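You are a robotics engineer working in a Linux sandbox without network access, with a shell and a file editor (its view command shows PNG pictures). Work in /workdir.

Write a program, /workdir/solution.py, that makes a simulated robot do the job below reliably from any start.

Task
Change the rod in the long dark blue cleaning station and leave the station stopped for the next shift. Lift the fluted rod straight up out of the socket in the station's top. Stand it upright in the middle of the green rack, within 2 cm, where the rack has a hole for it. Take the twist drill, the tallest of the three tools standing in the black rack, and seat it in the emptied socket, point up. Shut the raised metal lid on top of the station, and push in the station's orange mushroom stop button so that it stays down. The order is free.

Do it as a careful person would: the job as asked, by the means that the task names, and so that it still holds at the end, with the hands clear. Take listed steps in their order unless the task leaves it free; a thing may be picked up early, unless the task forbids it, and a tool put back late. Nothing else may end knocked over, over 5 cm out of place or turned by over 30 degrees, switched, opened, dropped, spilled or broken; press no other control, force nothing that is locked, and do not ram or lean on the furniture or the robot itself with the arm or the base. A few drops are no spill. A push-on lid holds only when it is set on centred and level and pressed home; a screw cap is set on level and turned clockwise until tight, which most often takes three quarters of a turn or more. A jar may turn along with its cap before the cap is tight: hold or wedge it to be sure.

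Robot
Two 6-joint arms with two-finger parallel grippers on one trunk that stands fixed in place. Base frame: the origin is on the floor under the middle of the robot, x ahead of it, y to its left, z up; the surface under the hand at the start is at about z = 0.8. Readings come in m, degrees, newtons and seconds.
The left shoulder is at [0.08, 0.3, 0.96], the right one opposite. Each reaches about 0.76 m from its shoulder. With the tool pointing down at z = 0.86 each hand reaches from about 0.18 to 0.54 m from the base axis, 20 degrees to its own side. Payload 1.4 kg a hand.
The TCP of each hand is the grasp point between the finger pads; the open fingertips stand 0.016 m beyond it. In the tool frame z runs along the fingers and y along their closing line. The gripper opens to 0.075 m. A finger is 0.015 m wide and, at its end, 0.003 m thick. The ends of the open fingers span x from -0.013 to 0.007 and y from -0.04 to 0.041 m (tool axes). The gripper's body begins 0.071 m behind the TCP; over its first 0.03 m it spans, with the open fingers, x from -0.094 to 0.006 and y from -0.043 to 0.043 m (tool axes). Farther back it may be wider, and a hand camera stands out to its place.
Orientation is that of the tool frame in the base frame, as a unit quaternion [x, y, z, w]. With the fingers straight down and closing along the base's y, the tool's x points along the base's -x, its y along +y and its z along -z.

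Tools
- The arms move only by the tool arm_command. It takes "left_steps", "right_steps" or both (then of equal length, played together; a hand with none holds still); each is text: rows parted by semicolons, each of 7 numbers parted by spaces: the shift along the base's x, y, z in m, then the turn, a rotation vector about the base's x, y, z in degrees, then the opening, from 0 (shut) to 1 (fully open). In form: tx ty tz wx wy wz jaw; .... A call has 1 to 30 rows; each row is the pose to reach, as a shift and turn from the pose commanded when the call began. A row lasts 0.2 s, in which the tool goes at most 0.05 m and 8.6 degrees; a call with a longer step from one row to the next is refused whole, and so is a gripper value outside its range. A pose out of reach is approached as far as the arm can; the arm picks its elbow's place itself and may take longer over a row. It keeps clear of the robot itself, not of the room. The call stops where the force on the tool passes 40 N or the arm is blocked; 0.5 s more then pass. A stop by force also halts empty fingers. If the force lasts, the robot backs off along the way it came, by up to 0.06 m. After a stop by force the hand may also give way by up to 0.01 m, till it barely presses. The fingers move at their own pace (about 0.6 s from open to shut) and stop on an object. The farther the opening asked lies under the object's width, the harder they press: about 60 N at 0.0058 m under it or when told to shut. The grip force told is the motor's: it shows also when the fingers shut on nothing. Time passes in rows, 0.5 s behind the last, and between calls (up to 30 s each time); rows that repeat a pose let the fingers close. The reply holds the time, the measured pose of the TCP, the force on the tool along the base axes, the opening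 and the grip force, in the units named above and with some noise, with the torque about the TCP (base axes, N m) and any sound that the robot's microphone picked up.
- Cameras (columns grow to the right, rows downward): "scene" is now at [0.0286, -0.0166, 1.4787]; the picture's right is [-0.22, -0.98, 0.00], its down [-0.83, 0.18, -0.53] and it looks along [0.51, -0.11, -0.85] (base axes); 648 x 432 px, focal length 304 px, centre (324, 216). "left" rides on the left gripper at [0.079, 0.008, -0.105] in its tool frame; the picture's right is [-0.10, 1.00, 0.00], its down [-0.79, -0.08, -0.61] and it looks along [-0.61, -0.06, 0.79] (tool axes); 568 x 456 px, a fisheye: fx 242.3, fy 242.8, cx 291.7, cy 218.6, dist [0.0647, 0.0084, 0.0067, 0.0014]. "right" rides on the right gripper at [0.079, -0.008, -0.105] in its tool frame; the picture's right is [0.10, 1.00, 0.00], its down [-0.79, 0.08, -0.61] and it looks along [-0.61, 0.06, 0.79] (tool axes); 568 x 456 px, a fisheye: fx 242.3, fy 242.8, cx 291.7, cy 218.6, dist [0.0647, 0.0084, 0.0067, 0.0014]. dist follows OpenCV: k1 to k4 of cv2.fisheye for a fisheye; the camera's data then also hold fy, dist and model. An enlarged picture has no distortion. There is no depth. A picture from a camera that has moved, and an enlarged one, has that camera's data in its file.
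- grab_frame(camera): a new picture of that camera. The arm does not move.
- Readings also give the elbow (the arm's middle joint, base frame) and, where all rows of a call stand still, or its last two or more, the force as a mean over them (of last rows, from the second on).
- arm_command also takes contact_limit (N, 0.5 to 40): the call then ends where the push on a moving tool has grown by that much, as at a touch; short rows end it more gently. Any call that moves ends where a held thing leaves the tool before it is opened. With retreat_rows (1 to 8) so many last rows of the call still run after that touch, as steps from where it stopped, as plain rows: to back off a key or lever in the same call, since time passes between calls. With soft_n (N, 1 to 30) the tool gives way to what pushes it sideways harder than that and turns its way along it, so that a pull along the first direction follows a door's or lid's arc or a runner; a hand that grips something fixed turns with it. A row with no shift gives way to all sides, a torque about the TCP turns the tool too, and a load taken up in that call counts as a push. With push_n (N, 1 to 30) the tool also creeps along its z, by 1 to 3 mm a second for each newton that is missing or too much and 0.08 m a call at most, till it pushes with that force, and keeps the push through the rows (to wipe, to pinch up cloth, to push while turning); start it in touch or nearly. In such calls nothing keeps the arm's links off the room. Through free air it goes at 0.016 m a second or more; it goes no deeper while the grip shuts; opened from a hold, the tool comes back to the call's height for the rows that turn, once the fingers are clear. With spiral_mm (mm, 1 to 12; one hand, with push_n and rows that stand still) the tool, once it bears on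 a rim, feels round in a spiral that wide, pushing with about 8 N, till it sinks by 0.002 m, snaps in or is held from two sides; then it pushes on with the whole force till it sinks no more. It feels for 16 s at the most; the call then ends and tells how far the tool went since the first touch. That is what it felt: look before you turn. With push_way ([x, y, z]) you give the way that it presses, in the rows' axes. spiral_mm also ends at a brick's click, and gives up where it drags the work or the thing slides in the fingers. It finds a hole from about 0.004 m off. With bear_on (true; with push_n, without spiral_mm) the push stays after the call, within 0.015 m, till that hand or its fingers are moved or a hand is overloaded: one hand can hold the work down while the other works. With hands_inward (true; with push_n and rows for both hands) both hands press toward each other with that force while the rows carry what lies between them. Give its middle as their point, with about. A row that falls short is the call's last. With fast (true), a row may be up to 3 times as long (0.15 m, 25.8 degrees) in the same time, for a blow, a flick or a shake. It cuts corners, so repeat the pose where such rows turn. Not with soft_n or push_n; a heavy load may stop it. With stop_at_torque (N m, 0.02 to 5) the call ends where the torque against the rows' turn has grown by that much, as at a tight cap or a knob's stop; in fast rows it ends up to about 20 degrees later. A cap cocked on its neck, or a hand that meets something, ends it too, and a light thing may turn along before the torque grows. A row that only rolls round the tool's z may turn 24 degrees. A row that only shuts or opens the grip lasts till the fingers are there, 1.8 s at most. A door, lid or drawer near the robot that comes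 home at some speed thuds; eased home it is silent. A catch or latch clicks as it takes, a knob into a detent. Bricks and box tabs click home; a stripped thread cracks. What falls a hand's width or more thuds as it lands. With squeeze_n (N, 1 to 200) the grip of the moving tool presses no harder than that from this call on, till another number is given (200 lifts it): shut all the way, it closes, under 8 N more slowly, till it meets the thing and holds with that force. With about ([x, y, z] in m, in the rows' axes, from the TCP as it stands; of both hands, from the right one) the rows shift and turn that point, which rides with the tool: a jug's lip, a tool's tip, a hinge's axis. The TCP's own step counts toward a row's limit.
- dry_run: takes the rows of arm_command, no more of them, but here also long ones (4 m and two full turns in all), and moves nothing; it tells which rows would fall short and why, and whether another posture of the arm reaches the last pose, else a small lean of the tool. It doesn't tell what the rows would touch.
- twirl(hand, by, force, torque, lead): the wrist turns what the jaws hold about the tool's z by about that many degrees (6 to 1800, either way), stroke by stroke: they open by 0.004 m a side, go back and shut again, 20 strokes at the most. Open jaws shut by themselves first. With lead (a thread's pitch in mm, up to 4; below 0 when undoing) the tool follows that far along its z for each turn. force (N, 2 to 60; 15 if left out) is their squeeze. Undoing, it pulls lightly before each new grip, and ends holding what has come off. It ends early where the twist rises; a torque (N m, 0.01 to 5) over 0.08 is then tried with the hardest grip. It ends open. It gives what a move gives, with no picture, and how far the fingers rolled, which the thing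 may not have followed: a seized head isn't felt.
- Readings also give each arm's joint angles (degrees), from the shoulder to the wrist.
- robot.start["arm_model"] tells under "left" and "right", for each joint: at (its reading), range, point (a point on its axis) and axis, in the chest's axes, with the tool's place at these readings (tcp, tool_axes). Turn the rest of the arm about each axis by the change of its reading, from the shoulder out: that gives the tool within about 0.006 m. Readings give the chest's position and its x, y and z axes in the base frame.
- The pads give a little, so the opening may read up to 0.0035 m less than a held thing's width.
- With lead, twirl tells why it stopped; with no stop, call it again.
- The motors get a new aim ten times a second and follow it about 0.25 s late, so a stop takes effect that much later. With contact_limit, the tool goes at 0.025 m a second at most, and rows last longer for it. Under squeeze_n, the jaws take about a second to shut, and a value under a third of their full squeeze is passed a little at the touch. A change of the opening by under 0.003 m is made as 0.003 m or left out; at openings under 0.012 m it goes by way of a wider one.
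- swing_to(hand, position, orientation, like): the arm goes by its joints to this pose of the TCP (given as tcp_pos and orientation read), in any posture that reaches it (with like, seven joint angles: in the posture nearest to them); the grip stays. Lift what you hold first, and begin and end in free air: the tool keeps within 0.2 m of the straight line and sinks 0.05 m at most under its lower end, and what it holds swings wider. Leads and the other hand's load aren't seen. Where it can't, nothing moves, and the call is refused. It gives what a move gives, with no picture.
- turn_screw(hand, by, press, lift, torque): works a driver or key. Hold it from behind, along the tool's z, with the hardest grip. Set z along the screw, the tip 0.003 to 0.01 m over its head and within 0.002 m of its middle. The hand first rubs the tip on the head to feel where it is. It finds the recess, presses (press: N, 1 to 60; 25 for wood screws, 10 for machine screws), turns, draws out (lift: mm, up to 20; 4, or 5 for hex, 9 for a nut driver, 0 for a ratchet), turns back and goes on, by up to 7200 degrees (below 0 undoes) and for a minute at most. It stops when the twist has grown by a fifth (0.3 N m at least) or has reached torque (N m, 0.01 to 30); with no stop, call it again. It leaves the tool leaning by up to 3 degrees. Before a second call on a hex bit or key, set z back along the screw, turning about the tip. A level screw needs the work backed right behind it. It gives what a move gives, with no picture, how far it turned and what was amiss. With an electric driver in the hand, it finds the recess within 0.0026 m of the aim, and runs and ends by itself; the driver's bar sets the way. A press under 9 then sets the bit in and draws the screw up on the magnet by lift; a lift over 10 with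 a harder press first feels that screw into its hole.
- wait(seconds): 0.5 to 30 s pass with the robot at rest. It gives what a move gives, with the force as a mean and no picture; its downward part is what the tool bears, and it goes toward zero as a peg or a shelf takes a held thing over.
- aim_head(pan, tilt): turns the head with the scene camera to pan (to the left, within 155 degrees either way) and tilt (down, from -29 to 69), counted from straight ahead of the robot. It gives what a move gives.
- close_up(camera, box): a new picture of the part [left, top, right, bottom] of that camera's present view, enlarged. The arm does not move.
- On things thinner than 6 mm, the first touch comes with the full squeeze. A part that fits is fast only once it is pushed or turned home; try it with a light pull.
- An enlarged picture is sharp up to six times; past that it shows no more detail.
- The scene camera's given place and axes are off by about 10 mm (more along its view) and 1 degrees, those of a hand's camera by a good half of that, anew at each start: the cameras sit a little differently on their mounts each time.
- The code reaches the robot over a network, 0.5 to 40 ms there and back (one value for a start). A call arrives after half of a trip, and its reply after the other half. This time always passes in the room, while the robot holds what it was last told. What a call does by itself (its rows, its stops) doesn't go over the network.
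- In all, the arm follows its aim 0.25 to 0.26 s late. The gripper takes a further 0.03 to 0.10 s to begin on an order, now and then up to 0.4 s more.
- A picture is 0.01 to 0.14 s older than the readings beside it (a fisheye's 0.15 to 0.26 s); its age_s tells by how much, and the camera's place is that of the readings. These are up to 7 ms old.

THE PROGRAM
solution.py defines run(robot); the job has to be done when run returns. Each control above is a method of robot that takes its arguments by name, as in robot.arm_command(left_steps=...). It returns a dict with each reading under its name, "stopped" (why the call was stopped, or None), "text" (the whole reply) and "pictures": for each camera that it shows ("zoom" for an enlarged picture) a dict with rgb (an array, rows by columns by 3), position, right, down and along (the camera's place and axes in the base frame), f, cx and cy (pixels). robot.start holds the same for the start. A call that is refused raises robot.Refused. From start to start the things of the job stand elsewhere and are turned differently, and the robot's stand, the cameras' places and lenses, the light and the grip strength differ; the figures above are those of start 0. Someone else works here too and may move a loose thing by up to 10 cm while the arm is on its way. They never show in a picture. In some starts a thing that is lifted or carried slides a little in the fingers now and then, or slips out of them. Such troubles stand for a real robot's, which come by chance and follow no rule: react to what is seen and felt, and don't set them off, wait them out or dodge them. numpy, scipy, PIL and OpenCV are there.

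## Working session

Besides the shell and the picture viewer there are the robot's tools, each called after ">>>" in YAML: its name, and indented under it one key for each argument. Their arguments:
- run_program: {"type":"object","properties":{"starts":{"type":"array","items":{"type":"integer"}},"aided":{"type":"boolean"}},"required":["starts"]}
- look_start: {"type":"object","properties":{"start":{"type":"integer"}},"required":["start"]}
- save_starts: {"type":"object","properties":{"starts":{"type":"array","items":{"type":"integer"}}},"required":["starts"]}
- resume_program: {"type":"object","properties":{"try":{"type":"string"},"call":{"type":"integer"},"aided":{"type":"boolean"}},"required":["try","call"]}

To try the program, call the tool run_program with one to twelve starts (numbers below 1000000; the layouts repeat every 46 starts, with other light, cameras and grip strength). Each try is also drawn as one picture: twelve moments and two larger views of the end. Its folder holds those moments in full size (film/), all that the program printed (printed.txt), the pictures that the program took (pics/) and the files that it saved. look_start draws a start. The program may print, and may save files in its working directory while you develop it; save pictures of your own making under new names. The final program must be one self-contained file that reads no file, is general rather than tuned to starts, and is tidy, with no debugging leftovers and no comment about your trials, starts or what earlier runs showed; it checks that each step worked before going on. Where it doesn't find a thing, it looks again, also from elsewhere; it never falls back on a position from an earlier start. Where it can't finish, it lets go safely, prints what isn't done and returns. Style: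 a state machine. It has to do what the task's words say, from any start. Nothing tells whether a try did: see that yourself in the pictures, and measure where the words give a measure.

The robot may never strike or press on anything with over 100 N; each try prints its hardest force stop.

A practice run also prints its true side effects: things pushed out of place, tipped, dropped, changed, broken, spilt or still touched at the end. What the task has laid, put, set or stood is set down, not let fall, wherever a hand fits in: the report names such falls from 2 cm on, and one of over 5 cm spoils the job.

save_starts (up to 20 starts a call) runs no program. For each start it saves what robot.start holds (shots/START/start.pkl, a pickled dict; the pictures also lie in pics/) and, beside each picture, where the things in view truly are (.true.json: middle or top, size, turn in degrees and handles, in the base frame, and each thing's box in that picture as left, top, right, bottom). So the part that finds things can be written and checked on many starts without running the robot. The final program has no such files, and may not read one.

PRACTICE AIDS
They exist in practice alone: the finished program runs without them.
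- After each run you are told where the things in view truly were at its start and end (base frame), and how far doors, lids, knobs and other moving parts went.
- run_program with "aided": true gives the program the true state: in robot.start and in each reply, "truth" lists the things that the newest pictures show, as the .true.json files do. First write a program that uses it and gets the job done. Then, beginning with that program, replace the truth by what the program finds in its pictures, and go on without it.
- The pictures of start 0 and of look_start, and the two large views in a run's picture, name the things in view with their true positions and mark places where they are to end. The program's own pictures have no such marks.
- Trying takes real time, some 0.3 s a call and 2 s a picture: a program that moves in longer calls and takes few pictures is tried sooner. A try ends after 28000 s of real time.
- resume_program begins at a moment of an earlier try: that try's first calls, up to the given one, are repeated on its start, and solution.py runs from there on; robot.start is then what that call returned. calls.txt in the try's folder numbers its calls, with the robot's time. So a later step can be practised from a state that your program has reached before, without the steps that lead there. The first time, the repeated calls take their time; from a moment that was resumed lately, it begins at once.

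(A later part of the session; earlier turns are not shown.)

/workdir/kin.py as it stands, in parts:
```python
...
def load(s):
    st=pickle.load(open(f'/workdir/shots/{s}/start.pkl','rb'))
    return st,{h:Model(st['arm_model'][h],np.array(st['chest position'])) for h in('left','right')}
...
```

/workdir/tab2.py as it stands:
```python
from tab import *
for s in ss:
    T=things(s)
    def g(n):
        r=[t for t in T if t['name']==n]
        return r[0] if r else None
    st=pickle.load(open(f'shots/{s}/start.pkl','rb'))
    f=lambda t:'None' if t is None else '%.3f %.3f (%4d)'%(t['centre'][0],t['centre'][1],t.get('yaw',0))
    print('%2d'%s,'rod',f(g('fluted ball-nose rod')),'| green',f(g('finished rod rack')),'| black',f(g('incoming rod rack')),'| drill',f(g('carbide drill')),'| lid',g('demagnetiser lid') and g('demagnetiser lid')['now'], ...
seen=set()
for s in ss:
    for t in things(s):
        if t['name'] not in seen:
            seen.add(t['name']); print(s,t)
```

```bash
cd /workdir; cat kin2.py; echo; cat kin.py; echo; cat tab.py; echo; cat dev/an2.py; echo; cat dev/fit1.py; echo; cat solution.py; ls runs
```

```text
import numpy as np
from kin import pose
def Rx(a): c,s=np.cos(a),np.sin(a); return np.array([[1,0,0],[0,c,-s],[0,s,c]])
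def Ry(a): c,s=np.cos(a),np.sin(a); return np.array([[c,0,s],[0,1,0],[-s,0,c]])
def Rz(a): c,s=np.cos(a),np.sin(a); return np.array([[c,-s,0],[s,c,0],[0,0,1]])
L1=0.264;L2=np.hypot(0.06,0.245);B=np.arctan2(0.06,0.245)
LO=np.radians([-148,-88,2,-88,-88,-118]);HI=np.radians([148,118,175,88,88,118])
def fk(side,a):
    R=Rz(a[0]);p=np.array([0.06,0.3*side,0.96])+R@[0.02,0,0];P=[p]
    R=R@Ry(a[1]);p=p+R@[0,0,L1];P.append(p)
    R=R@Ry(a[2]);p=p+R@[-0.06,0,0.245];P.append(p)
    R=R@Ry(a[3]);p=p+R@[0,0,0.0738];P.append(p)
    R=R@Rx(a[4])@Rz(a[5]);p=p+R@[0.044,0,0.1665]
    return p,R,np.array(P)
def ik(side,p,R):
    W=p-R@[0.044,0,0.1665]-[0.06,0.3*side,0.96]
    a1=np.arctan2(W[1],W[0]);Q=Rz(-a1)@R
    a5=-np.arcsin(Q[1,2]);th=np.arctan2(Q[0,2],Q[2,2])%(2*np.pi)
    if th>1.5*np.pi: th-=2*np.pi
    a6=np.arctan2(Q[1,0],Q[1,1])
    r=np.hypot(W[0],W[1])-0.02-0.0738*np.sin(th);z=W[2]-0.0738*np.cos(th)
    c=(r*r+z*z-L1*L1-L2*L2)/(2*L1*L2)
    if abs(c)>1: return None
    b=np.arccos(c);a2=np.arctan2(r,z)-np.arctan2(L2*np.sin(b),L1+L2*c)
    a3=b+B
    return np.array([a1,a2,a3,th-a2-a3,a5,a6])
def margin(a):
    if a is None: return -99
    return np.degrees(min((a-LO).min(),(HI-a).min(),a[2]-B-0.2))
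if __name__=='__main__':
    from tab import *
    def runs(hs):
        out=[];
        for h in hs:
            if out and h-out[-1][1]==5: out[-1][1]=h
            else: out.append([h,h])
        return out
    for s in [0,1,5,6,7,12,15,16,22,25,27,28,29,42]:
        T={t['name']:t for t in things(s)}
        print('start',s)
        for nm,zs in(('fluted ball-nose rod',(0.94,0.985)),('finished rod rack',(0.895,0.95)),('carbide drill',(0.883,0.93))):
            c=T[nm]['centre']
            for side in(1,-1):
              txt=''
              for f in(10,15,20,25):
                hs=[h for h in range(-180,180,5) if min(margin(ik(side,np.array([c[0],c[1],z]),pose(h,f))) for z in zs)>5]
                if hs: txt+=f' {f}:{runs(hs)}'
              if txt: print('  ',nm[:8],c[:2],'LR'[side<0],txt)

import numpy as np, pickle
from scipy.spatial.transform import Rotation as Rot
def rotv(v): return Rot.from_rotvec(v).as_matrix()
class Model:
    def __init__(s,m,chest):
        k=[0,1,3,4,5,6]
        s.at=np.radians(np.array(m['at'])[k]); s.rng=np.radians(np.array(m['range'])[k])
        s.pt=np.array(m['point'])[k]+chest; s.ax=np.array(m['axis'])[k]
        s.ax/=np.linalg.norm(s.ax,axis=1)[:,None]
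        s.tcp=np.array(m['tcp'])+chest
        s.R=Rot.from_matrix(np.array(m['tool_axes']).T).as_matrix()
    def chain(s,q):
        R=np.eye(3);t=np.zeros(3);P=[];A=[]
        for i in range(6):
            P.append(R@s.pt[i]+t);A.append(R@s.ax[i])
            r=rotv(s.ax[i]*(q[i]-s.at[i]))
            t=t+R@(s.pt[i]-r@s.pt[i]);R=R@r
        return R@s.tcp+t,R@s.R,np.array(P),np.array(A)
    def ik(s,p,R,q,it=60):
        q=q.copy()
        for _ in range(it):
            x,Rc,P,A=s.chain(q)
            e=np.r_[p-x,0.2*Rot.from_matrix(R@Rc.T).as_rotvec()]
            if np.linalg.norm(e)<1e-5: return q,True
            J=np.vstack([np.cross(A,x-P).T,0.2*A.T])
            d=np.linalg.solve(J.T@J+1e-4*np.eye(6),J.T@e)
            d*=min(1,0.4/np.abs(d).max())
            q=np.clip(q+d,s.rng[:,0],s.rng[:,1])
        return q,np.linalg.norm(e)<3e-4
def pose(head,pitch):
    h,f=np.radians([head,pitch])
    z=np.array([np.cos(h)*np.cos(f),np.sin(h)*np.cos(f),-np.sin(f)]);y=np.array([-np.sin(h),np.cos(h),0])
    return np.array([np.cross(y,z),y,z]).T
def load(s):
    st=pickle.load(open(f'/workdir/shots/{s}/start.pkl','rb'))
    return st,{h:Model(st['arm_model'][h],np.array(st['chest position'])) for h in('left','right')}
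if __name__=='__main__':
    np.set_printoptions(precision=4,suppress=True,linewidth=150)
    for s in (0,28):
      st,M=load(s)
      for h in M:
        m=M[h]
        x,R,P,A=m.chain(np.radians([0,0,0,0,90,0]));print(h,x,'\n',R,'\n',P,'\n',A)

import json,pickle,sys,glob,os
ss=sorted(int(os.path.basename(p)) for p in glob.glob('shots/*'))
def things(s):
    d={}
    for c in ['scene','left','right']:
        for t in json.load(open(f'shots/{s}/pics/000_{c}.true.json'))['things']:
            k=(t['name'],tuple(t.get('centre',t.get('top'))))
            d.setdefault(k,t)
    return list(d.values())
if __name__=='__main__':
  for name in ['fluted','station rod socket','lid','stop','finished','incoming','drill','short']:
    print('==',name)
    for s in ss:
        for t in things(s):
            if name in t['name']:
                print(s,{k:v for k,v in t.items() if k not in('name','box','moves')})
  for s in ss:
    st=pickle.load(open(f'shots/{s}/start.pkl','rb'))
    print(s,st['left_tcp_pos'],st['right_tcp_pos'],st['chest position'],st['head pan, tilt'],st['pictures']['scene']['position'],st['pictures']['scene']['f'],st['pictures']['left']['f'])
  print(set(t['name'] for s in ss for t in things(s)))

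import sys;sys.path.insert(0,'/workdir/dev');sys.path.insert(0,'/workdir')
from vis import *
def obs(run):
  st,log=pickle.load(open(run+'/log.pkl','rb'))
  T=st['truth'];T=T['things'] if isinstance(T,dict) else T
  racks=[]
  for nm,n,skip in(('incoming rod rack',4,(2,5,9)),('finished rod rack',3,(6,))):
    t=[t for t in T if t['name']==nm][0];B=np.array(t['centre'])+[0,0,0.017]
    racks.append((B,np.radians(t['yaw']),grid(3,n)))
  mills=np.array([t['centre'][:2] for t in T if 'short' in t['name'] or 'drill' in t['name']])
  out=[];prev={}
  for name,kw,r,full in log:
    if name=='arm_command':
        for h in('left','right'):
            a=angles(1 if h=='left' else -1,full[h+'_joint angles'])
            if h+'_steps' in kw: prev[h]=(prev.get(h,(a,a))[1],a)
    if name!='grab_frame':continue
    h=kw['camera']
    for k,(B,yaw,G0) in enumerate(racks):
        v=View(r['pictures'][h]);p0,R0=v.p.copy(),v.R.copy();G=G0@Rz(yaw).T+B
        if np.linalg.norm(v.p-B)>0.4:continue
        H,S=holes(v,B);best=None
        for a in np.radians(np.arange(-8,9,2)):
          for sc in (0.85,0.9,0.95,1,1.05,1.1,1.15):
            Gr=(G-B)@Rz(a).T*sc
            for hh in H:
                for gg in Gr:
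                    t=hh-gg
                    if np.linalg.norm(t-B)>0.04:continue
                    D=np.linalg.norm(H[:,None]-(Gr+t)[None],axis=2);sc_=np.exp(-(D.min(0)/0.005)**2).sum()
                    if best is None or sc_>best[0]:best=(sc_,D)
        if best is None:continue
        D=best[1];ok=D.min(0)<0.008
        if ok.sum()<5:continue
        pnp(v,G[ok],v.project(H[D.argmin(0)[ok]]))
        for it in range(2):
            rs=[(i,refine(v,g)) for i,g in enumerate(G) if np.linalg.norm(mills-g[:2],axis=1).min()>0.01];rs=[(i,x) for i,x in rs if x and x[2]>0.75]
            if len(rs)<6:break
            idx=[i for i,x in rs];uv=v.project(np.array([x[0] for g,x in rs]));o=pnp(v,G[idx],uv)
        if len(rs)<6 or np.std(o.fun[:-6])>0.2:continue
        pic={a:b for a,b in r['pictures'][h].items() if a!='rgb'}
        out.append(dict(h=h,k=k,G=G0[idx],uv=uv,pic=pic,full=full,p=v.p,R=v.R,p0=p0,R0=R0,prev=prev[h][0],r=np.median([x[1] for g,x in rs])))
  return racks,out
if __name__=='__main__':
  for run in sys.argv[1:]:
    racks,out=obs(run);pickle.dump((racks,out),open(run+'/obs.pkl','wb'))
    print(run)
    for o in out[::3]:
        h=o['h'];full=o['full'];E=o['R']@o['R0'].T;Rt=Rot.from_quat(full[h+'_orientation']).as_matrix();tcp=np.array(full[h+'_tcp_pos'])
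        print(h[0],o['k'],len(o['G']),'r %.2f'%(1000*o['r']),'dtcp',np.round(1000*(o['p']+E@(tcp-o['p0'])-tcp),1),'tool',np.round(np.degrees(Rt.T@logR(E)),1),np.round(np.degrees(angles(1 if h=='left' else -1,full[h+'_joint angles']))))

import sys;sys.path.insert(0,'/workdir/dev');sys.path.insert(0,'/workdir')
from vis import *
def chain(sd,a):
    p,R,P=fk(sd,a)
    y=Rz(a[0])[:,1];R4=Rz(a[0])@Ry(a[1]+a[2]+a[3])
    A=np.array([[0,0,1],y,y,y,R4[:,0],R[:,2]]);O=np.array([[0.06,0.3*sd,0.96],P[0],P[1],P[2],P[3],P[3]])
    return p,R,O,A
def grav(sd,a):
    p,R,O,A=chain(sd,a)
    C=[(O[1]+O[2])/2,(O[2]+O[3])/2,(O[3]+O[4])/2,O[4],p+R@[-0.04,0,-0.085]];M=[1.47,0.98,0.47,0.40,0.75]
    return np.array([0]+[sum(np.cross(c-O[i],[0,0,-9.81*m])@A[i] for c,m in zip(C[i-1:],M[i-1:])) for i in range(1,6)])
runs=sys.argv[2:];mode=sys.argv[1]
D=[]
for ri,run in enumerate(runs):
    racks,out=pickle.load(open(run+'/obs.pkl','rb'))
    for o in out:
        h=o['h'];sd=1 if h=='left' else -1;full=o['full'];a=angles(sd,full[h+'_joint angles'])
        p,R,O,A=chain(sd,a)
        if np.linalg.norm(o['p']-o['p0'])>0.033:continue
        D.append(dict(run=ri,sd=sd,k=o['k'],a=a,O=O,A=A,R=R,p=p,tau=grav(sd,a),dp=o['p']-o['p0'],dr=logR(o['R']@o['R0'].T),c=o['p0'],B=racks[o['k']][0],mv=np.sign(a-o['prev'])))
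arms=sorted(set((d['run'],d['sd']) for d in D));nA=len(arms)
NS=18
n=nA*12+len(runs)*6+NS
rows=[];rhs=[]
def tw(O,A,c):return np.vstack([np.cross(A,c-O).T,A.T])
for d in D:
    M=np.zeros((6,n));i=arms.index((d['run'],d['sd']))*12;J=tw(d['O'],d['A'],d['c'])
    M[:,i:i+6]=J;M[:3,i+6:i+9]=d['R'];M[3:,i+9:i+12]=d['R']
    j=nA*12+d['run']*6+d['k']*3;M[0,j]=M[1,j+1]=1;M[:,j+2]=tw(d['B'][None],np.array([[0,0,1.]]),d['c'])[:,0]
    if 's' in mode:M[:,-18:-12]=J*d['tau']
    if 'b' in mode:M[:,-12:-6]=J*np.tanh(d['tau']/0.03)
    if 'm' in mode:M[:,-6:]=J*d['mv']
    rows.append(M);rhs.append(np.r_[d['dp'],d['dr']])
A=np.array(rows);b=np.array(rhs);W=np.array([1/0.0007]*3+[1/0.003]*3)
pr=np.r_[np.tile([0.03]*6+[0.005]*3+[0.01]*3,nA),np.tile([0.0003,0.0003,0.001,0.0003,0.0003,0.005],len(runs)),[0.1]*NS]
w=np.ones(len(D))
for it in range(6):
    x=np.linalg.lstsq(np.vstack([(A*W[None,:,None]*w[:,None,None]).reshape(-1,n),np.diag(1/pr)]),np.r_[(b*W*w[:,None]).ravel(),np.zeros(n)],rcond=None)[0]
    res=b-A@x;w=1/np.sqrt(1+((res*W)**2).mean(1)/4)
print(mode,'n',len(D),'rms mm',np.round(1000*np.sqrt((res[:,:3]**2).mean(0)),2),'deg',np.round(np.degrees(np.sqrt((res[:,3:]**2).mean(0))),2))
for i,k in enumerate(arms):print(k,sum((d['run'],d['sd'])==k for d in D),np.round(np.degrees(x[i*12:i*12+6]),2),np.round(1000*x[i*12+6:i*12+9],1),np.round(np.degrees(x[i*12+9:i*12+12]),2))
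print(np.round(np.degrees(x[-18:]).reshape(3,6),3))
if 'v' in mode:
    for d,r in zip(D,res):print(d['run'],d['sd'],d['k'],np.round(1000*r[:3],1),np.round(np.degrees(d['R'].T@r[3:]),2),np.round(d['tau'],2),d['mv'])

import sys; sys.path.insert(0,'/workdir/dev')
from vis import *
def run(robot):
    g=Rig(robot)
    for h in('left','right'):
        p,R=g.pose(h);g.line(h,p+[0,0,0.1])
    h='left';p=np.array([0.69,0.19,0.99]);R=pose(-10,15)
    g.call('swing_to',hand=h,position=list(p),orientation=list(Rot.from_matrix(R).as_quat()))
    def rep(t):
        x,Rx_=g.pose(h);print('%-6s'%t,g.r['clock'],np.round(1000*(x-p),1),np.round(np.degrees(ik(1,x,Rx_)-ik(1,p,R)),2))
    def mv(d,n=1,**kw):
        nonlocal p
        g.call('arm_command',left_steps='; '.join('%f %f %f 0 0 0 1'%tuple(np.array(d)*(k+1)/n) for k in range(n)),**kw);p=p+d
    rep('swing')
    for k in range(3):g.call('wait',seconds=1);rep('wait')
    for k in range(4):mv([0,0,0]);rep('zero')
    mv([0,0,0],10);rep('zero10')
    for k in range(10):mv([0,0,-0.002]);rep('down2')
    for k in range(3):g.call('wait',seconds=1);rep('wait')
    mv([0,0,0.02],10);rep('up20')
    mv([0,0,-0.02],10);rep('dn20')
    mv([0,0,0.02],2);rep('up20f')
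    mv([0,0,-0.02],2);rep('dn20f')
    for k in range(6):mv([0.001,0,0]);rep('x1')
    for k in range(6):mv([-0.001,0,0]);rep('x-1')
    for k in range(4):mv([0,0.001,0]);rep('y1')
    mv([0,0,-0.02],10,contact_limit=15);rep('dn20c')
004_start0
005_start1
006_start13
006_start2
006_start34
006_start6
007_start1
008_start1
009_start1
009_start2
010_start13
010_start6
011_start6
```

View /workdir/start0/pics/000_scene.png

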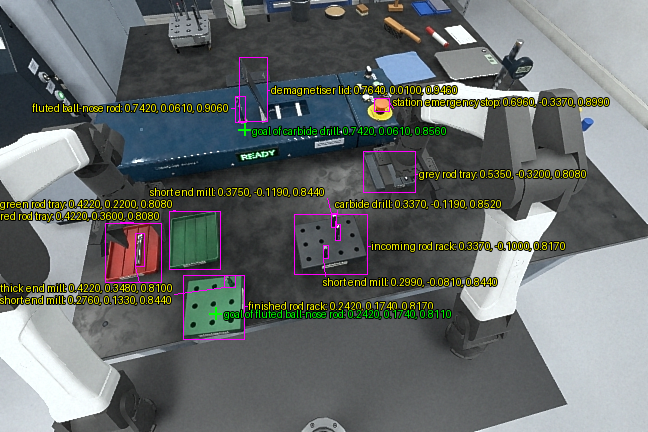

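```bash
cd /workdir; python3 tab2.py | head -60; ls runs/007_start1/pics runs/004_start0/pics; cat runs/007_start1/calls.txt | head -60
```

```text
 0 rod 0.742 0.061 (   0) | green 0.242 0.174 (  -6) | black 0.337 -0.100 (   0) | drill 0.337 -0.119 ( 141) | lid 105.0 | L [0.4, 0.3, 0.89] R [0.4, -0.3, 0.88]
 1 rod 0.742 0.061 (   0) | green 0.280 0.128 (  49) | black 0.366 -0.100 (   0) | drill 0.366 -0.119 ( 141) | lid 105.0 | L [0.39, 0.3, 0.89] R [0.4, -0.3, 0.88]
 2 rod 0.742 0.061 (   0) | green 0.308 0.120 ( 165) | black 0.408 -0.100 (   0) | drill 0.408 -0.119 ( 141) | lid 105.0 | L [0.4, 0.3, 0.89] R [0.4, -0.3, 0.88]
 3 rod 0.742 0.061 (   0) | green 0.291 0.109 (  98) | black 0.358 -0.100 (   0) | drill 0.358 -0.119 ( 141) | lid 105.0 | L [0.4, 0.3, 0.89] R [0.4, -0.3, 0.88]
 4 rod 0.742 0.261 (   0) | green 0.400 0.257 (  96) | black 0.371 0.100 (   0) | drill 0.371 0.081 ( 141) | lid 105.0 | L [0.4, 0.3, 0.89] R [0.4, -0.3, 0.88]
 5 rod 0.742 0.461 (   0) | green 0.339 0.482 ( -78) | black 0.450 0.264 (   0) | drill 0.450 0.245 ( 141) | lid 105.0 | L [0.4, 0.3, 0.89] R [0.4, -0.3, 0.88]
 6 rod 0.742 0.061 (   0) | green 0.373 0.115 ( 126) | black 0.450 -0.165 (   0) | drill 0.450 -0.184 ( 141) | lid 105.0 | L [0.4, 0.3, 0.89] R [0.4, -0.3, 0.88]
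 7 rod 0.742 0.061 (   0) | green 0.254 0.073 ( 105) | black 0.271 -0.100 (   0) | drill 0.271 -0.119 ( 141) | lid 105.0 | L [0.4, 0.3, 0.89] R [0.4, -0.3, 0.88]
 8 rod 0.742 0.311 (   0) | green 0.453 0.308 (  91) | black 0.403 0.150 (   0) | drill 0.403 0.131 ( 141) | lid 105.0 | L [0.4, 0.3, 0.88] R [0.4, -0.3, 0.88]
 9 rod 0.742 0.211 (   0) | green 0.377 0.270 (  25) | black 0.450 -0.023 (   0) | drill 0.450 -0.042 ( 141) | lid 105.0 | L [0.39, 0.3, 0.89] R [0.4, -0.3, 0.88]
10 rod 0.742 0.261 (   0) | green 0.406 0.266 ( 179) | black 0.332 0.100 (   0) | drill 0.332 0.081 ( 141) | lid 105.0 | L [0.4, 0.3, 0.89] R [0.4, -0.3, 0.88]
11 rod 0.742 0.061 (   0) | green 0.349 0.056 ( -98) | black 0.450 -0.165 (   0) | drill 0.450 -0.184 ( 141) | lid 105.0 | L [0.39, 0.3, 0.89] R [0.4, -0.3, 0.88]
12 rod 0.742 -0.139 (   0) | green 0.274 -0.101 (  97) | black 0.370 -0.294 (   2) | drill 0.371 -0.313 ( 143) | lid 105.0 | L [0.4, 0.3, 0.89] R [0.4, -0.3, 0.88]
13 rod 0.742 0.061 (   0) | green 0.364 0.076 ( 159) | black 0.415 -0.100 (   0) | drill 0.415 -0.119 ( 141) | lid 105.0 | L [0.4, 0.3, 0.89] R [0.4, -0.3, 0.88]
14 rod 0.742 0.161 (   0) | green 0.411 0.106 (  73) | black 0.450 -0.072 (   0) | drill 0.450 -0.091 ( 141) | lid 105.0 | L [0.4, 0.3, 0.89] R [0.4, -0.3, 0.88]
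15 rod 0.742 0.061 (   0) | green 0.370 0.223 (  93) | black 0.450 -0.025 (   0) | drill 0.450 -0.044 ( 141) | lid 105.0 | L [0.31, 0.3, 0.89] R [0.4, -0.3, 0.88]
16 rod 0.742 0.061 (   0) | green 0.260 0.119 (-156) | black 0.362 -0.100 (   0) | drill 0.362 -0.119 ( 141) | lid 105.0 | L [0.4, 0.3, 0.89] R [0.4, -0.3, 0.88]
17 rod 0.742 0.061 (   0) | green 0.379 0.089 (  91) | black 0.336 -0.100 (   0) | drill 0.336 -0.119 ( 141) | lid 105.0 | L [0.4, 0.3, 0.89] R [0.4, -0.3, 0.88]
18 rod 0.742 0.061 (   0) | green 0.290 0.156 (-167) | black 0.382 -0.100 (   0) | drill 0.382 -0.119 ( 141) | lid 105.0 | L [0.4, 0.3, 0.89] R [0.39, -0.3, 0.88]
19 rod 0.742 0.161 (   0) | green 0.368 0.171 ( 151) | black 0.450 -0.035 (   0) | drill 0.450 -0.054 ( 141) | lid 105.0 | L [0.4, 0.3, 0.89] R [0.4, -0.3, 0.89]
20 rod 0.742 0.361 (   0) | green 0.349 0.541 ( -39) | black 0.450 0.275 (   0) | drill 0.450 0.256 ( 141) | lid 105.0 | L [0.4, 0.3, 0.89] R [0.4, -0.3, 0.88]
21 rod 0.742 0.261 (   0) | green 0.455 0.275 ( -93) | black 0.351 0.100 (   0) | drill 0.351 0.081 ( 141) | lid 105.0 | L [0.4, 0.3, 0.89] R [0.4, -0.3, 0.88]
22 rod 0.742 0.461 (   0) | green 0.251 0.564 (  44) | black 0.327 0.300 (   0) | drill 0.327 0.281 ( 141) | lid 105.0 | L [0.4, 0.3, 0.89] R [0.4, -0.3, 0.88]
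23 rod 0.742 0.211 (   0) | green 0.326 0.225 (-104) | black 0.287 0.050 (   0) | drill 0.287 0.031 ( 141) | lid 105.0 | L [0.4, 0.3, 0.89] R [0.4, -0.3, 0.88]
24 rod 0.742 0.211 (   0) | green 0.420 0.292 (  90) | black 0.450 0.108 (   0) | drill 0.450 0.089 ( 141) | lid 105.0 | L [0.4, 0.3, 0.89] R [0.4, -0.3, 0.88]
25 rod 0.792 0.311 (   0) | green 0.461 0.315 (  18) | black 0.433 0.150 (   0) | drill 0.433 0.131 ( 141) | lid 105.0 | L [0.4, 0.3, 0.89] R [0.4, -0.3, 0.88]
26 rod 0.742 0.211 (   0) | green 0.401 0.252 ( -72) | black 0.450 0.082 (   0) | drill 0.450 0.063 ( 141) | lid 105.0 | L [0.39, 0.3, 0.89] R [0.39, -0.3, 0.89]
27 rod 0.742 0.061 (   0) | green 0.290 0.073 ( -78) | black 0.259 -0.100 (   0) | drill 0.259 -0.119 ( 141) | lid 105.0 | L [0.4, 0.3, 0.89] R [0.4, -0.3, 0.88]
28 rod 0.742 0.461 (   0) | green 0.303 0.499 (  22) | black None | drill 0.406 0.281 ( 141) | lid 105.0 | L [0.2, 0.62, 0.89] R [0.4, -0.3, 0.88]
29 rod 0.792 0.311 (   0) | green 0.285 0.329 (  85) | black 0.336 0.150 (   0) | drill 0.336 0.131 ( 141) | lid 105.0 | L [0.4, 0.3, 0.89] R [0.4, -0.3, 0.88]
30 rod 0.742 0.261 (   0) | green 0.378 0.275 ( -14) | black 0.320 0.100 (   0) | drill 0.320 0.081 ( 141) | lid 105.0 | L [0.4, 0.3, 0.89] R [0.4, -0.3, 0.88]
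31 rod 0.742 0.061 (   0) | green 0.350 0.069 ( -72) | black 0.278 -0.100 (   0) | drill 0.278 -0.119 ( 141) | lid 105.0 | L [0.4, 0.3, 0.88] R [0.4, -0.3, 0.88]
32 rod 0.742 0.311 (   0) | green 0.406 0.410 ( 172) | black 0.450 0.227 (   0) | drill 0.450 0.208 ( 141) | lid 105.0 | L [0.4, 0.3, 0.89] R [0.4, -0.3, 0.88]
33 rod 0.742 0.311 (   0) | green 0.342 0.294 ( -50) | black 0.450 0.104 (   0) | drill 0.450 0.085 ( 141) | lid 105.0 | L [0.4, 0.3, 0.89] R [0.4, -0.3, 0.88]
34 rod 0.742 0.161 (   0) | green 0.394 0.175 ( -80) | black 0.408 0.000 (   0) | drill 0.408 -0.019 ( 141) | lid 105.0 | L [0.4, 0.3, 0.89] R [0.4, -0.3, 0.88]
35 rod 0.742 0.061 (   0) | green 0.308 0.159 (-128) | black 0.450 -0.055 (   0) | drill 0.450 -0.074 ( 141) | lid 105.0 | L [0.4, 0.3, 0.88] R [0.4, -0.3, 0.88]
36 rod 0.742 0.061 (   0) | green 0.338 0.073 (-173) | black 0.316 -0.100 (   0) | drill 0.316 -0.119 ( 141) | lid 105.0 | L [0.39, 0.3, 0.89] R [0.4, -0.3, 0.88]
37 rod 0.742 0.061 (   0) | green 0.346 0.170 ( -96) | black 0.450 -0.027 (   0) | drill 0.450 -0.046 ( 141) | lid 105.0 | L [0.4, 0.3, 0.89] R [0.39, -0.3, 0.88]
38 rod 0.742 0.061 (   0) | green 0.328 0.173 (  35) | black 0.418 -0.100 (   0) | drill 0.418 -0.119 ( 141) | lid 105.0 | L [0.4, 0.3, 0.89] R [0.4, -0.3, 0.88]
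39 rod 0.742 0.061 (   0) | green 0.350 0.214 (  32) | black 0.450 -0.055 (   0) | drill 0.450 -0.074 ( 141) | lid 105.0 | L [0.4, 0.3, 0.89] R [0.4, -0.3, 0.88]
40 rod 0.742 0.211 (   0) | green 0.389 0.223 ( -15) | black 0.322 0.050 (   0) | drill 0.322 0.031 ( 141) | lid 105.0 | L [0.4, 0.3, 0.89] R [0.4, -0.3, 0.88]
41 rod 0.742 0.061 (   0) | green 0.317 0.081 (-177) | black 0.264 -0.100 (   0) | drill 0.264 -0.119 ( 141) | lid 105.0 | L [0.39, 0.3, 0.89] R [0.4, -0.3, 0.88]
42 rod 0.742 -0.139 (   0) | green 0.258 -0.105 (  61) | black 0.347 -0.300 (   0) | drill 0.347 -0.319 ( 141) | lid 105.0 | L [0.39, 0.3, 0.89] R [0.4, -0.3, 0.89]
43 rod 0.742 0.061 (   0) | green 0.376 0.107 (  28) | black 0.450 -0.144 (   0) | drill 0.450 -0.163 ( 141) | lid 105.0 | L [0.4, 0.3, 0.89] R [0.4, -0.3, 0.88]
44 rod 0.742 0.311 (   0) | green 0.438 0.323 (-115) | black 0.376 0.150 (   0) | drill 0.376 0.131 ( 141) | lid 105.0 | L [0.4, 0.3, 0.89] R [0.4, -0.3, 0.88]
45 rod 0.742 0.161 (   0) | green 0.341 0.157 (  76) | black 0.450 -0.070 (   0) | drill 0.450 -0.089 ( 141) | lid 105.0 | L [0.4, 0.3, 0.88] R [0.4, -0.3, 0.88]
0 {'name': 'fluted ball-nose rod', 'centre': [0.742, 0.061, 0.906], 'size': [0.01, 0.01, 0.1], 'yaw': 0.0, 'tilt': 0, 'foot_top_z': [0.856, 0.956], 'box': [235, 96, 245, 122]}
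0 {'name': 'finished rod rack', 'centre': [0.242, 0.174, 0.817], 'size': [0.116, 0.116, 0.034], 'yaw': -6.0, 'tilt': 0, 'foot_top_z': [0.8, 0.834], 'box': [183, 275, 244, 339]}
0 {'name': 'carbide drill', 'centre': [0.337, -0.119, 0.852], 'size': [0.01, 0.01, 0.089], 'yaw': 141.0, 'tilt': 0, 'foot_top_z': [0.808, 0.897], 'box': [335, 224, 340, 240]}
0 {'name': 'station rod socket', 'top': [0.742, 0.061, 0.856], 'size': [0.011, 0.011], 'yaw': 0.0}
0 {'name': 'demagnetiser lid', 'centre': [0.764, 0.01, 0.946], 'handles': [[0.764, 0.035, 1.014]], 'moves': 'turns', 'axis': [-1.0, 0.0, 0.0], 'pivot': [0.725, -0.004, 0.878], 'now': 105.0, 'shut_open': [0.0, 105.0], 'box': [239, 57, 267, 121]}
0 {'name': 'station emergency stop', 'centre': [0.696, -0.337, 0.899], 'handles': [[0.696, -0.337, 0.904]], 'moves': 'slides', 'axis': [0.0, 0.0, -1.0], 'now': 0.0, 'shut_open': [0.0, 0.006], 'box': [374, 98, 389, 111]}
0 {'name': 'thick end mill', 'centre': [0.422, 0.348, 0.81], 'size': [0.012, 0.012, 0.083], 'yaw': -90.0, 'tilt': 90, 'foot_top_z': [0.803, 0.817], 'box': [135, 233, 144, 266]}
0 {'name': 'red rod tray', 'centre': [0.422, 0.36, 0.808], 'size': [0.135, 0.112, 0.016], 'yaw': 0.0, 'tilt': 0, 'foot_top_z': [0.8, 0.816], 'box': [105, 223, 161, 282]}
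0 {'name': 'green rod tray', 'centre': [0.422, 0.22, 0.808], 'size': [0.135, 0.112, 0.016], 'yaw': 0.0, 'tilt': 0, 'foot_top_z': [0.8, 0.816], 'box': [169, 211, 220, 269]}
0 {'name': 'grey rod tray', 'centre': [0.535, -0.32, 0.808], 'size': [0.135, 0.112, 0.016], 'yaw': 0.0, 'tilt': 0, 'foot_top_z': [0.8, 0.816], 'box': [363, 151, 415, 192]}
0 {'name': 'carbide rod blank', 'centre': [0.535, -0.358, 0.809], 'size': [0.01, 0.01, 0.1], 'yaw': -90.0, 'tilt': 90, 'foot_top_z': [0.803, 0.815]}
0 {'name': 'short end mill', 'centre': [0.375, -0.119, 0.844], 'size': [0.01, 0.01, 0.072], 'yaw': -125.0, 'tilt': 0, 'foot_top_z': [0.808, 0.88], 'box': [331, 213, 336, 227]}
0 {'name': 'incoming rod rack', 'centre': [0.337, -0.1, 0.817], 'size': [0.116, 0.154, 0.034], 'yaw': 0.0, 'tilt': 0, 'foot_top_z': [0.8, 0.834], 'box': [294, 214, 367, 274]}
4 {'name': 'packing tube', 'centre': [0.5, -0.665, 0.85], 'size': [0.019, 0.019, 0.088], 'yaw': 0.0, 'tilt': 0, 'foot_top_z': [0.806, 0.894]}
runs/004_start0/pics:
000_left.json
000_left.png
000_right.json
000_right.png
000_scene.json
000_scene.png
001_zoom.json
001_zoom.png
002_zoom.json
002_zoom.png
003_zoom.json
003_zoom.png
004_zoom.json
004_zoom.png
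005_zoom.json
005_zoom.png
006_zoom.json
006_zoom.png
007_zoom.json
007_zoom.png
011_scene.json
011_scene.png

runs/007_start1/pics:
000_left.json
000_left.png
000_right.json
000_right.png
000_scene.json
000_scene.png
006_left.json
006_left.png
007_zoom.json
007_zoom.png
010_left.json
010_left.png
011_zoom.json
011_zoom.png
012_zoom.json
012_zoom.png
016_left.json
016_left.png
017_zoom.json
017_zoom.png
020_right.json
020_right.png
021_zoom.json
021_zoom.png
025_right.json
025_right.png
026_zoom.json
026_zoom.png
027_zoom.json
027_zoom.png
1 1.4 s arm_command
2 2.7 s arm_command
3 5.0 s arm_command
4 6.1 s wait
5 6.1 s grab_frame
6 6.2 s close_up
7 7.3 s arm_command
8 8.3 s wait
9 8.4 s grab_frame
10 8.4 s close_up
11 8.4 s close_up
12 10.4 s arm_command
13 11.4 s wait
14 11.5 s grab_frame
15 11.5 s close_up
16 13.7 s arm_command
17 14.7 s wait
18 14.7 s grab_frame
19 14.8 s close_up
20 17.7 s arm_command
21 18.8 s wait
22 18.8 s grab_frame
23 18.8 s close_up
24 18.9 s close_up
```

```bash
cd /workdir; cat mont.py; python3 mont.py pics/m.png 3 1 runs/007_start1/pics/{006_left,007_zoom,010_left,011_zoom,012_zoom,016_left}.png; python3 mont.py pics/m2.png 3 1 runs/007_start1/pics/{017_zoom,020_right,021_zoom,025_right,026_zoom,027_zoom}.png
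```

```text
import cv2,numpy as np,sys
def mont(files,out,cols=2,scale=1.0):
    ims=[cv2.imread(f) if isinstance(f,str) else f for f in files]
    ims=[cv2.resize(i,None,fx=scale,fy=scale,interpolation=cv2.INTER_AREA if scale<1 else cv2.INTER_CUBIC) if scale!=1 else i for i in ims]
    h=max(i.shape[0] for i in ims); w=max(i.shape[1] for i in ims)
    rows=(len(ims)+cols-1)//cols
    M=np.zeros((rows*h,cols*w,3),np.uint8)
    for k,i in enumerate(ims):
        M[k//cols*h:k//cols*h+i.shape[0],k%cols*w:k%cols*w+i.shape[1]]=i
    cv2.imwrite(out,M)
if __name__=='__main__':
    mont(sys.argv[4:],sys.argv[1],int(sys.argv[2]),float(sys.argv[3]))
```

View /workdir/pics/m.png

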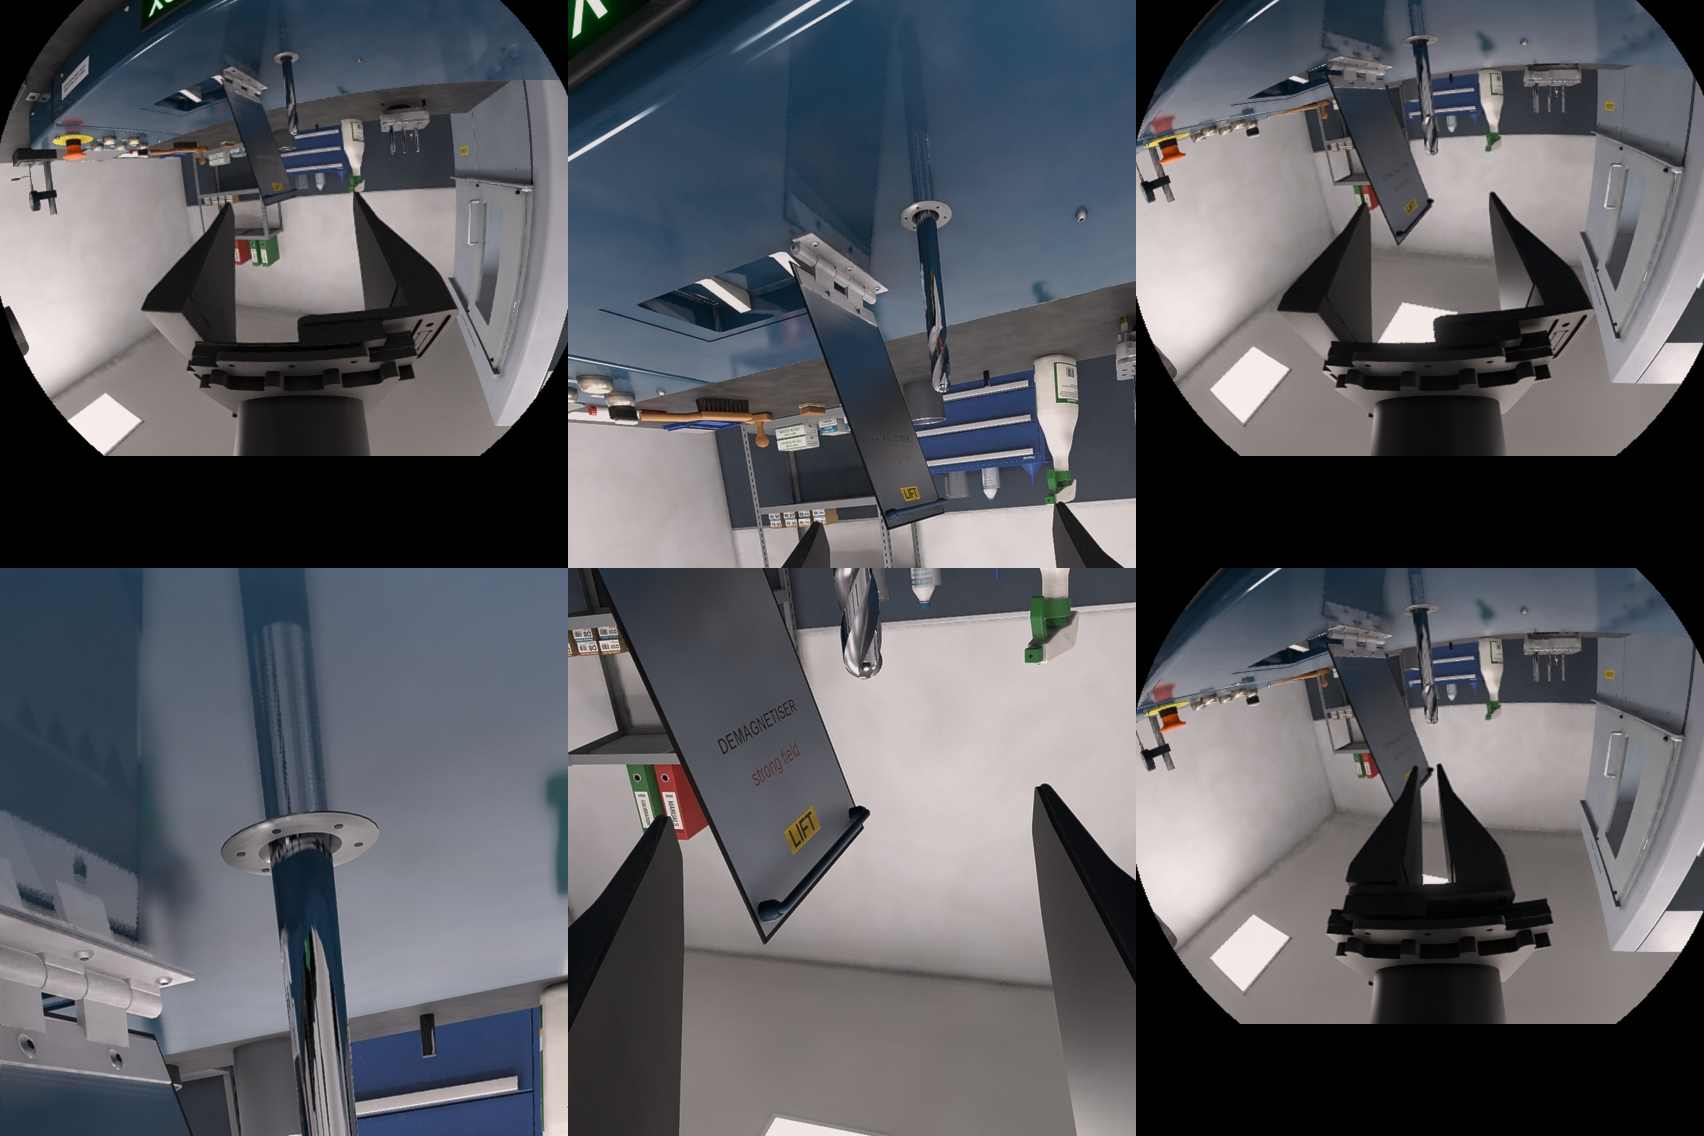

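View /workdir/pics/m2.png

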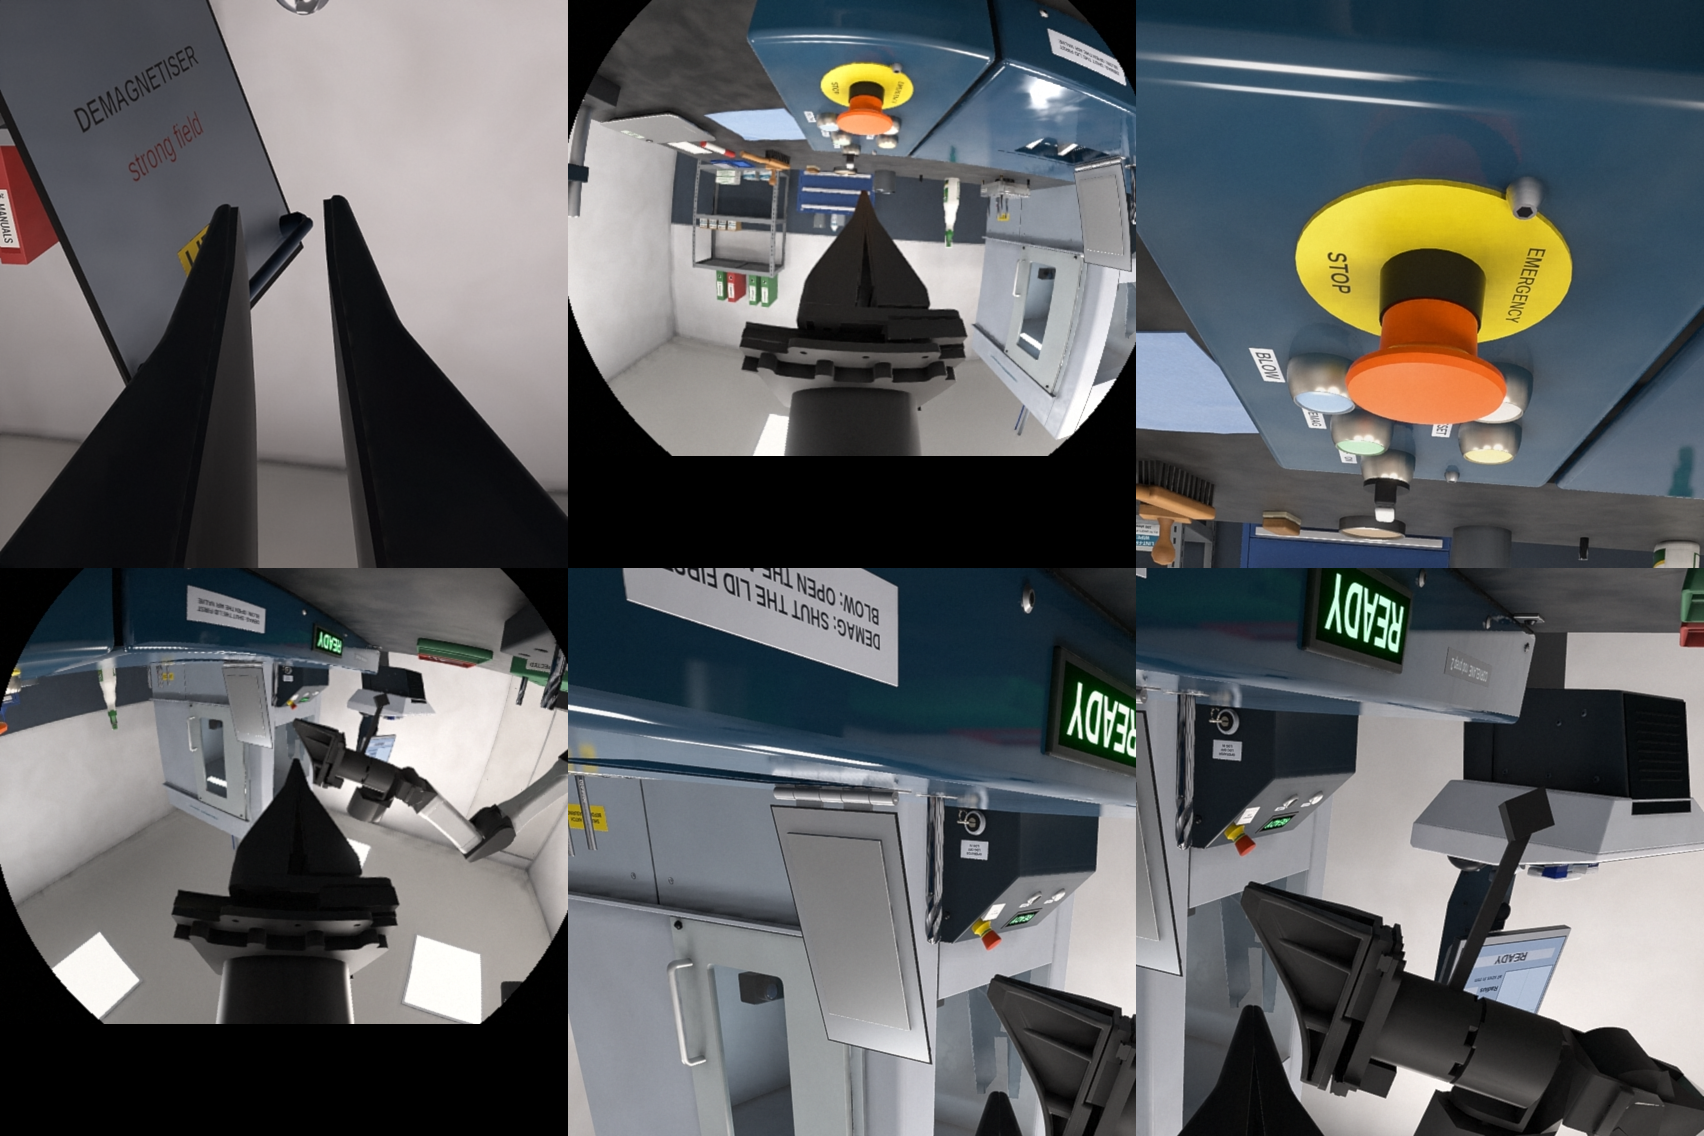

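```bash
cd /workdir; df -h . | tail -1; python3 -c "
import pickle
st,log=pickle.load(open('runs/007_start1/log.pkl','rb'))
for n,kw,r,f in log[3:6]:
    print(n,kw,{k:v for k,v in r.items() if k not in('pictures','truth','text')})
    for c,p in r['pictures'].items(): print(c,{k:v for k,v in p.items() if k!='rgb'})
print(st['pictures']['scene'].keys(),{k:v for k,v in st['pictures']['scene'].items() if k!='rgb'})
print(log[4][2]['text']); print(log[5][2]['text'])
"; du -sh runs/*|tail -5; ls runs/007_start1 runs/007_start1/film
```

```text
/dev/vda        252G  1.9G   80G   3% /
wait {'seconds': 0.5} {'stopped': None, 'clock': 6.1, 'left_tcp_pos': [0.6444, 0.0938, 1.015], 'left_orientation': [0.142, 0.852, -0.084, 0.496], 'left_ft_force': [-4.2, 2.3, -1.5], 'left_mean force': [-4.46, 1.76, -1.05], 'left_wrist_torque': [0.02, 0.06, -0.04], 'left_grip_width': 0.075, 'left_finger_force': 0.0, 'left_joint angles': [19.5, 37.4, 0.0, 65.8, 16.4, 90.3, 0.4], 'left_elbow': [0.23, 0.24, 1.17], 'right_tcp_pos': [0.3968, -0.3028, 0.9809], 'right_orientation': [0.0, 1.0, -0.002, -0.003], 'right_ft_force': [-0.8, -0.1, -2.0], 'right_mean force': [-1.27, -0.03, -1.89], 'right_wrist_torque': [0.02, -0.04, -0.01], 'right_grip_width': 0.075, 'right_finger_force': 0.1, 'right_joint angles': [-0.3, 24.8, 0.0, 74.1, 81.4, 90.2, -0.3], 'right_elbow': [0.1908, -0.301, 1.2], 'chest position': [-0.0003, -0.0001, 0.9602], 'chest axes': [[1.0, 0.0, 0.0], [0.0, 1.0, 0.0], [0.0, 0.0, 1.0]], 'head pan, tilt': [1.4, 60.4]}
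grab_frame {'camera': 'left'} {'stopped': None, 'taken': ''}
left {'position': array([0.5237, 0.1425, 0.9983]), 'right': array([0.3691, 0.9258, 0.0825]), 'down': array([-0.1599, -0.0242,  0.9869]), 'along': array([ 0.9156, -0.3774,  0.1391]), 'f': 242.3, 'cx': 291.7, 'cy': 218.6, 'fy': 242.8, 'dist': array([0.0647, 0.0084, 0.0067, 0.0014]), 'model': 'fisheye', 'age_s': 0.229}
close_up {'camera': 'left', 'box': [152, 6, 372, 226]} {'stopped': None, '1.85 times; it has an f, cx and cy of its own': ''}
zoom {'position': array([0.5237, 0.1425, 0.9983]), 'right': array([0.3691, 0.9258, 0.0825]), 'down': array([-0.1599, -0.0242,  0.9869]), 'along': array([ 0.9156, -0.3774,  0.1391]), 'f': 449.2, 'cx': 368.9, 'cy': 552.7, 'age_s': 0.236}
dict_keys(['position', 'right', 'down', 'along', 'f', 'cx', 'cy', 'age_s', 'rgb']) {'position': array([0.0277, 0.0018, 1.476 ]), 'right': array([ 0.0251, -0.9997,  0.    ]), 'down': array([-0.8688, -0.0218, -0.4946]), 'along': array([ 0.4944,  0.0124, -0.8691]), 'f': 250.5, 'cx': 324.0, 'cy': 216.0, 'age_s': 0.042}
taken
1.85 times; it has an f, cx and cy of its own
13M	runs/009_start1
12M	runs/009_start2
35M	runs/010_start13
34M	runs/010_start6
5.7M	runs/011_start6
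runs/007_start1:
calls.txt
film
film.png
log.pkl
pics
printed.txt
solution.py

runs/007_start1/film:
00_0s.png
01_0s.png
02_5s.png
03_5s.png
04_5s.png
05_10s.png
06_10s.png
07_18s.png
08_18s.png
09_18s.png
10_19s.png
11_19s.png
```

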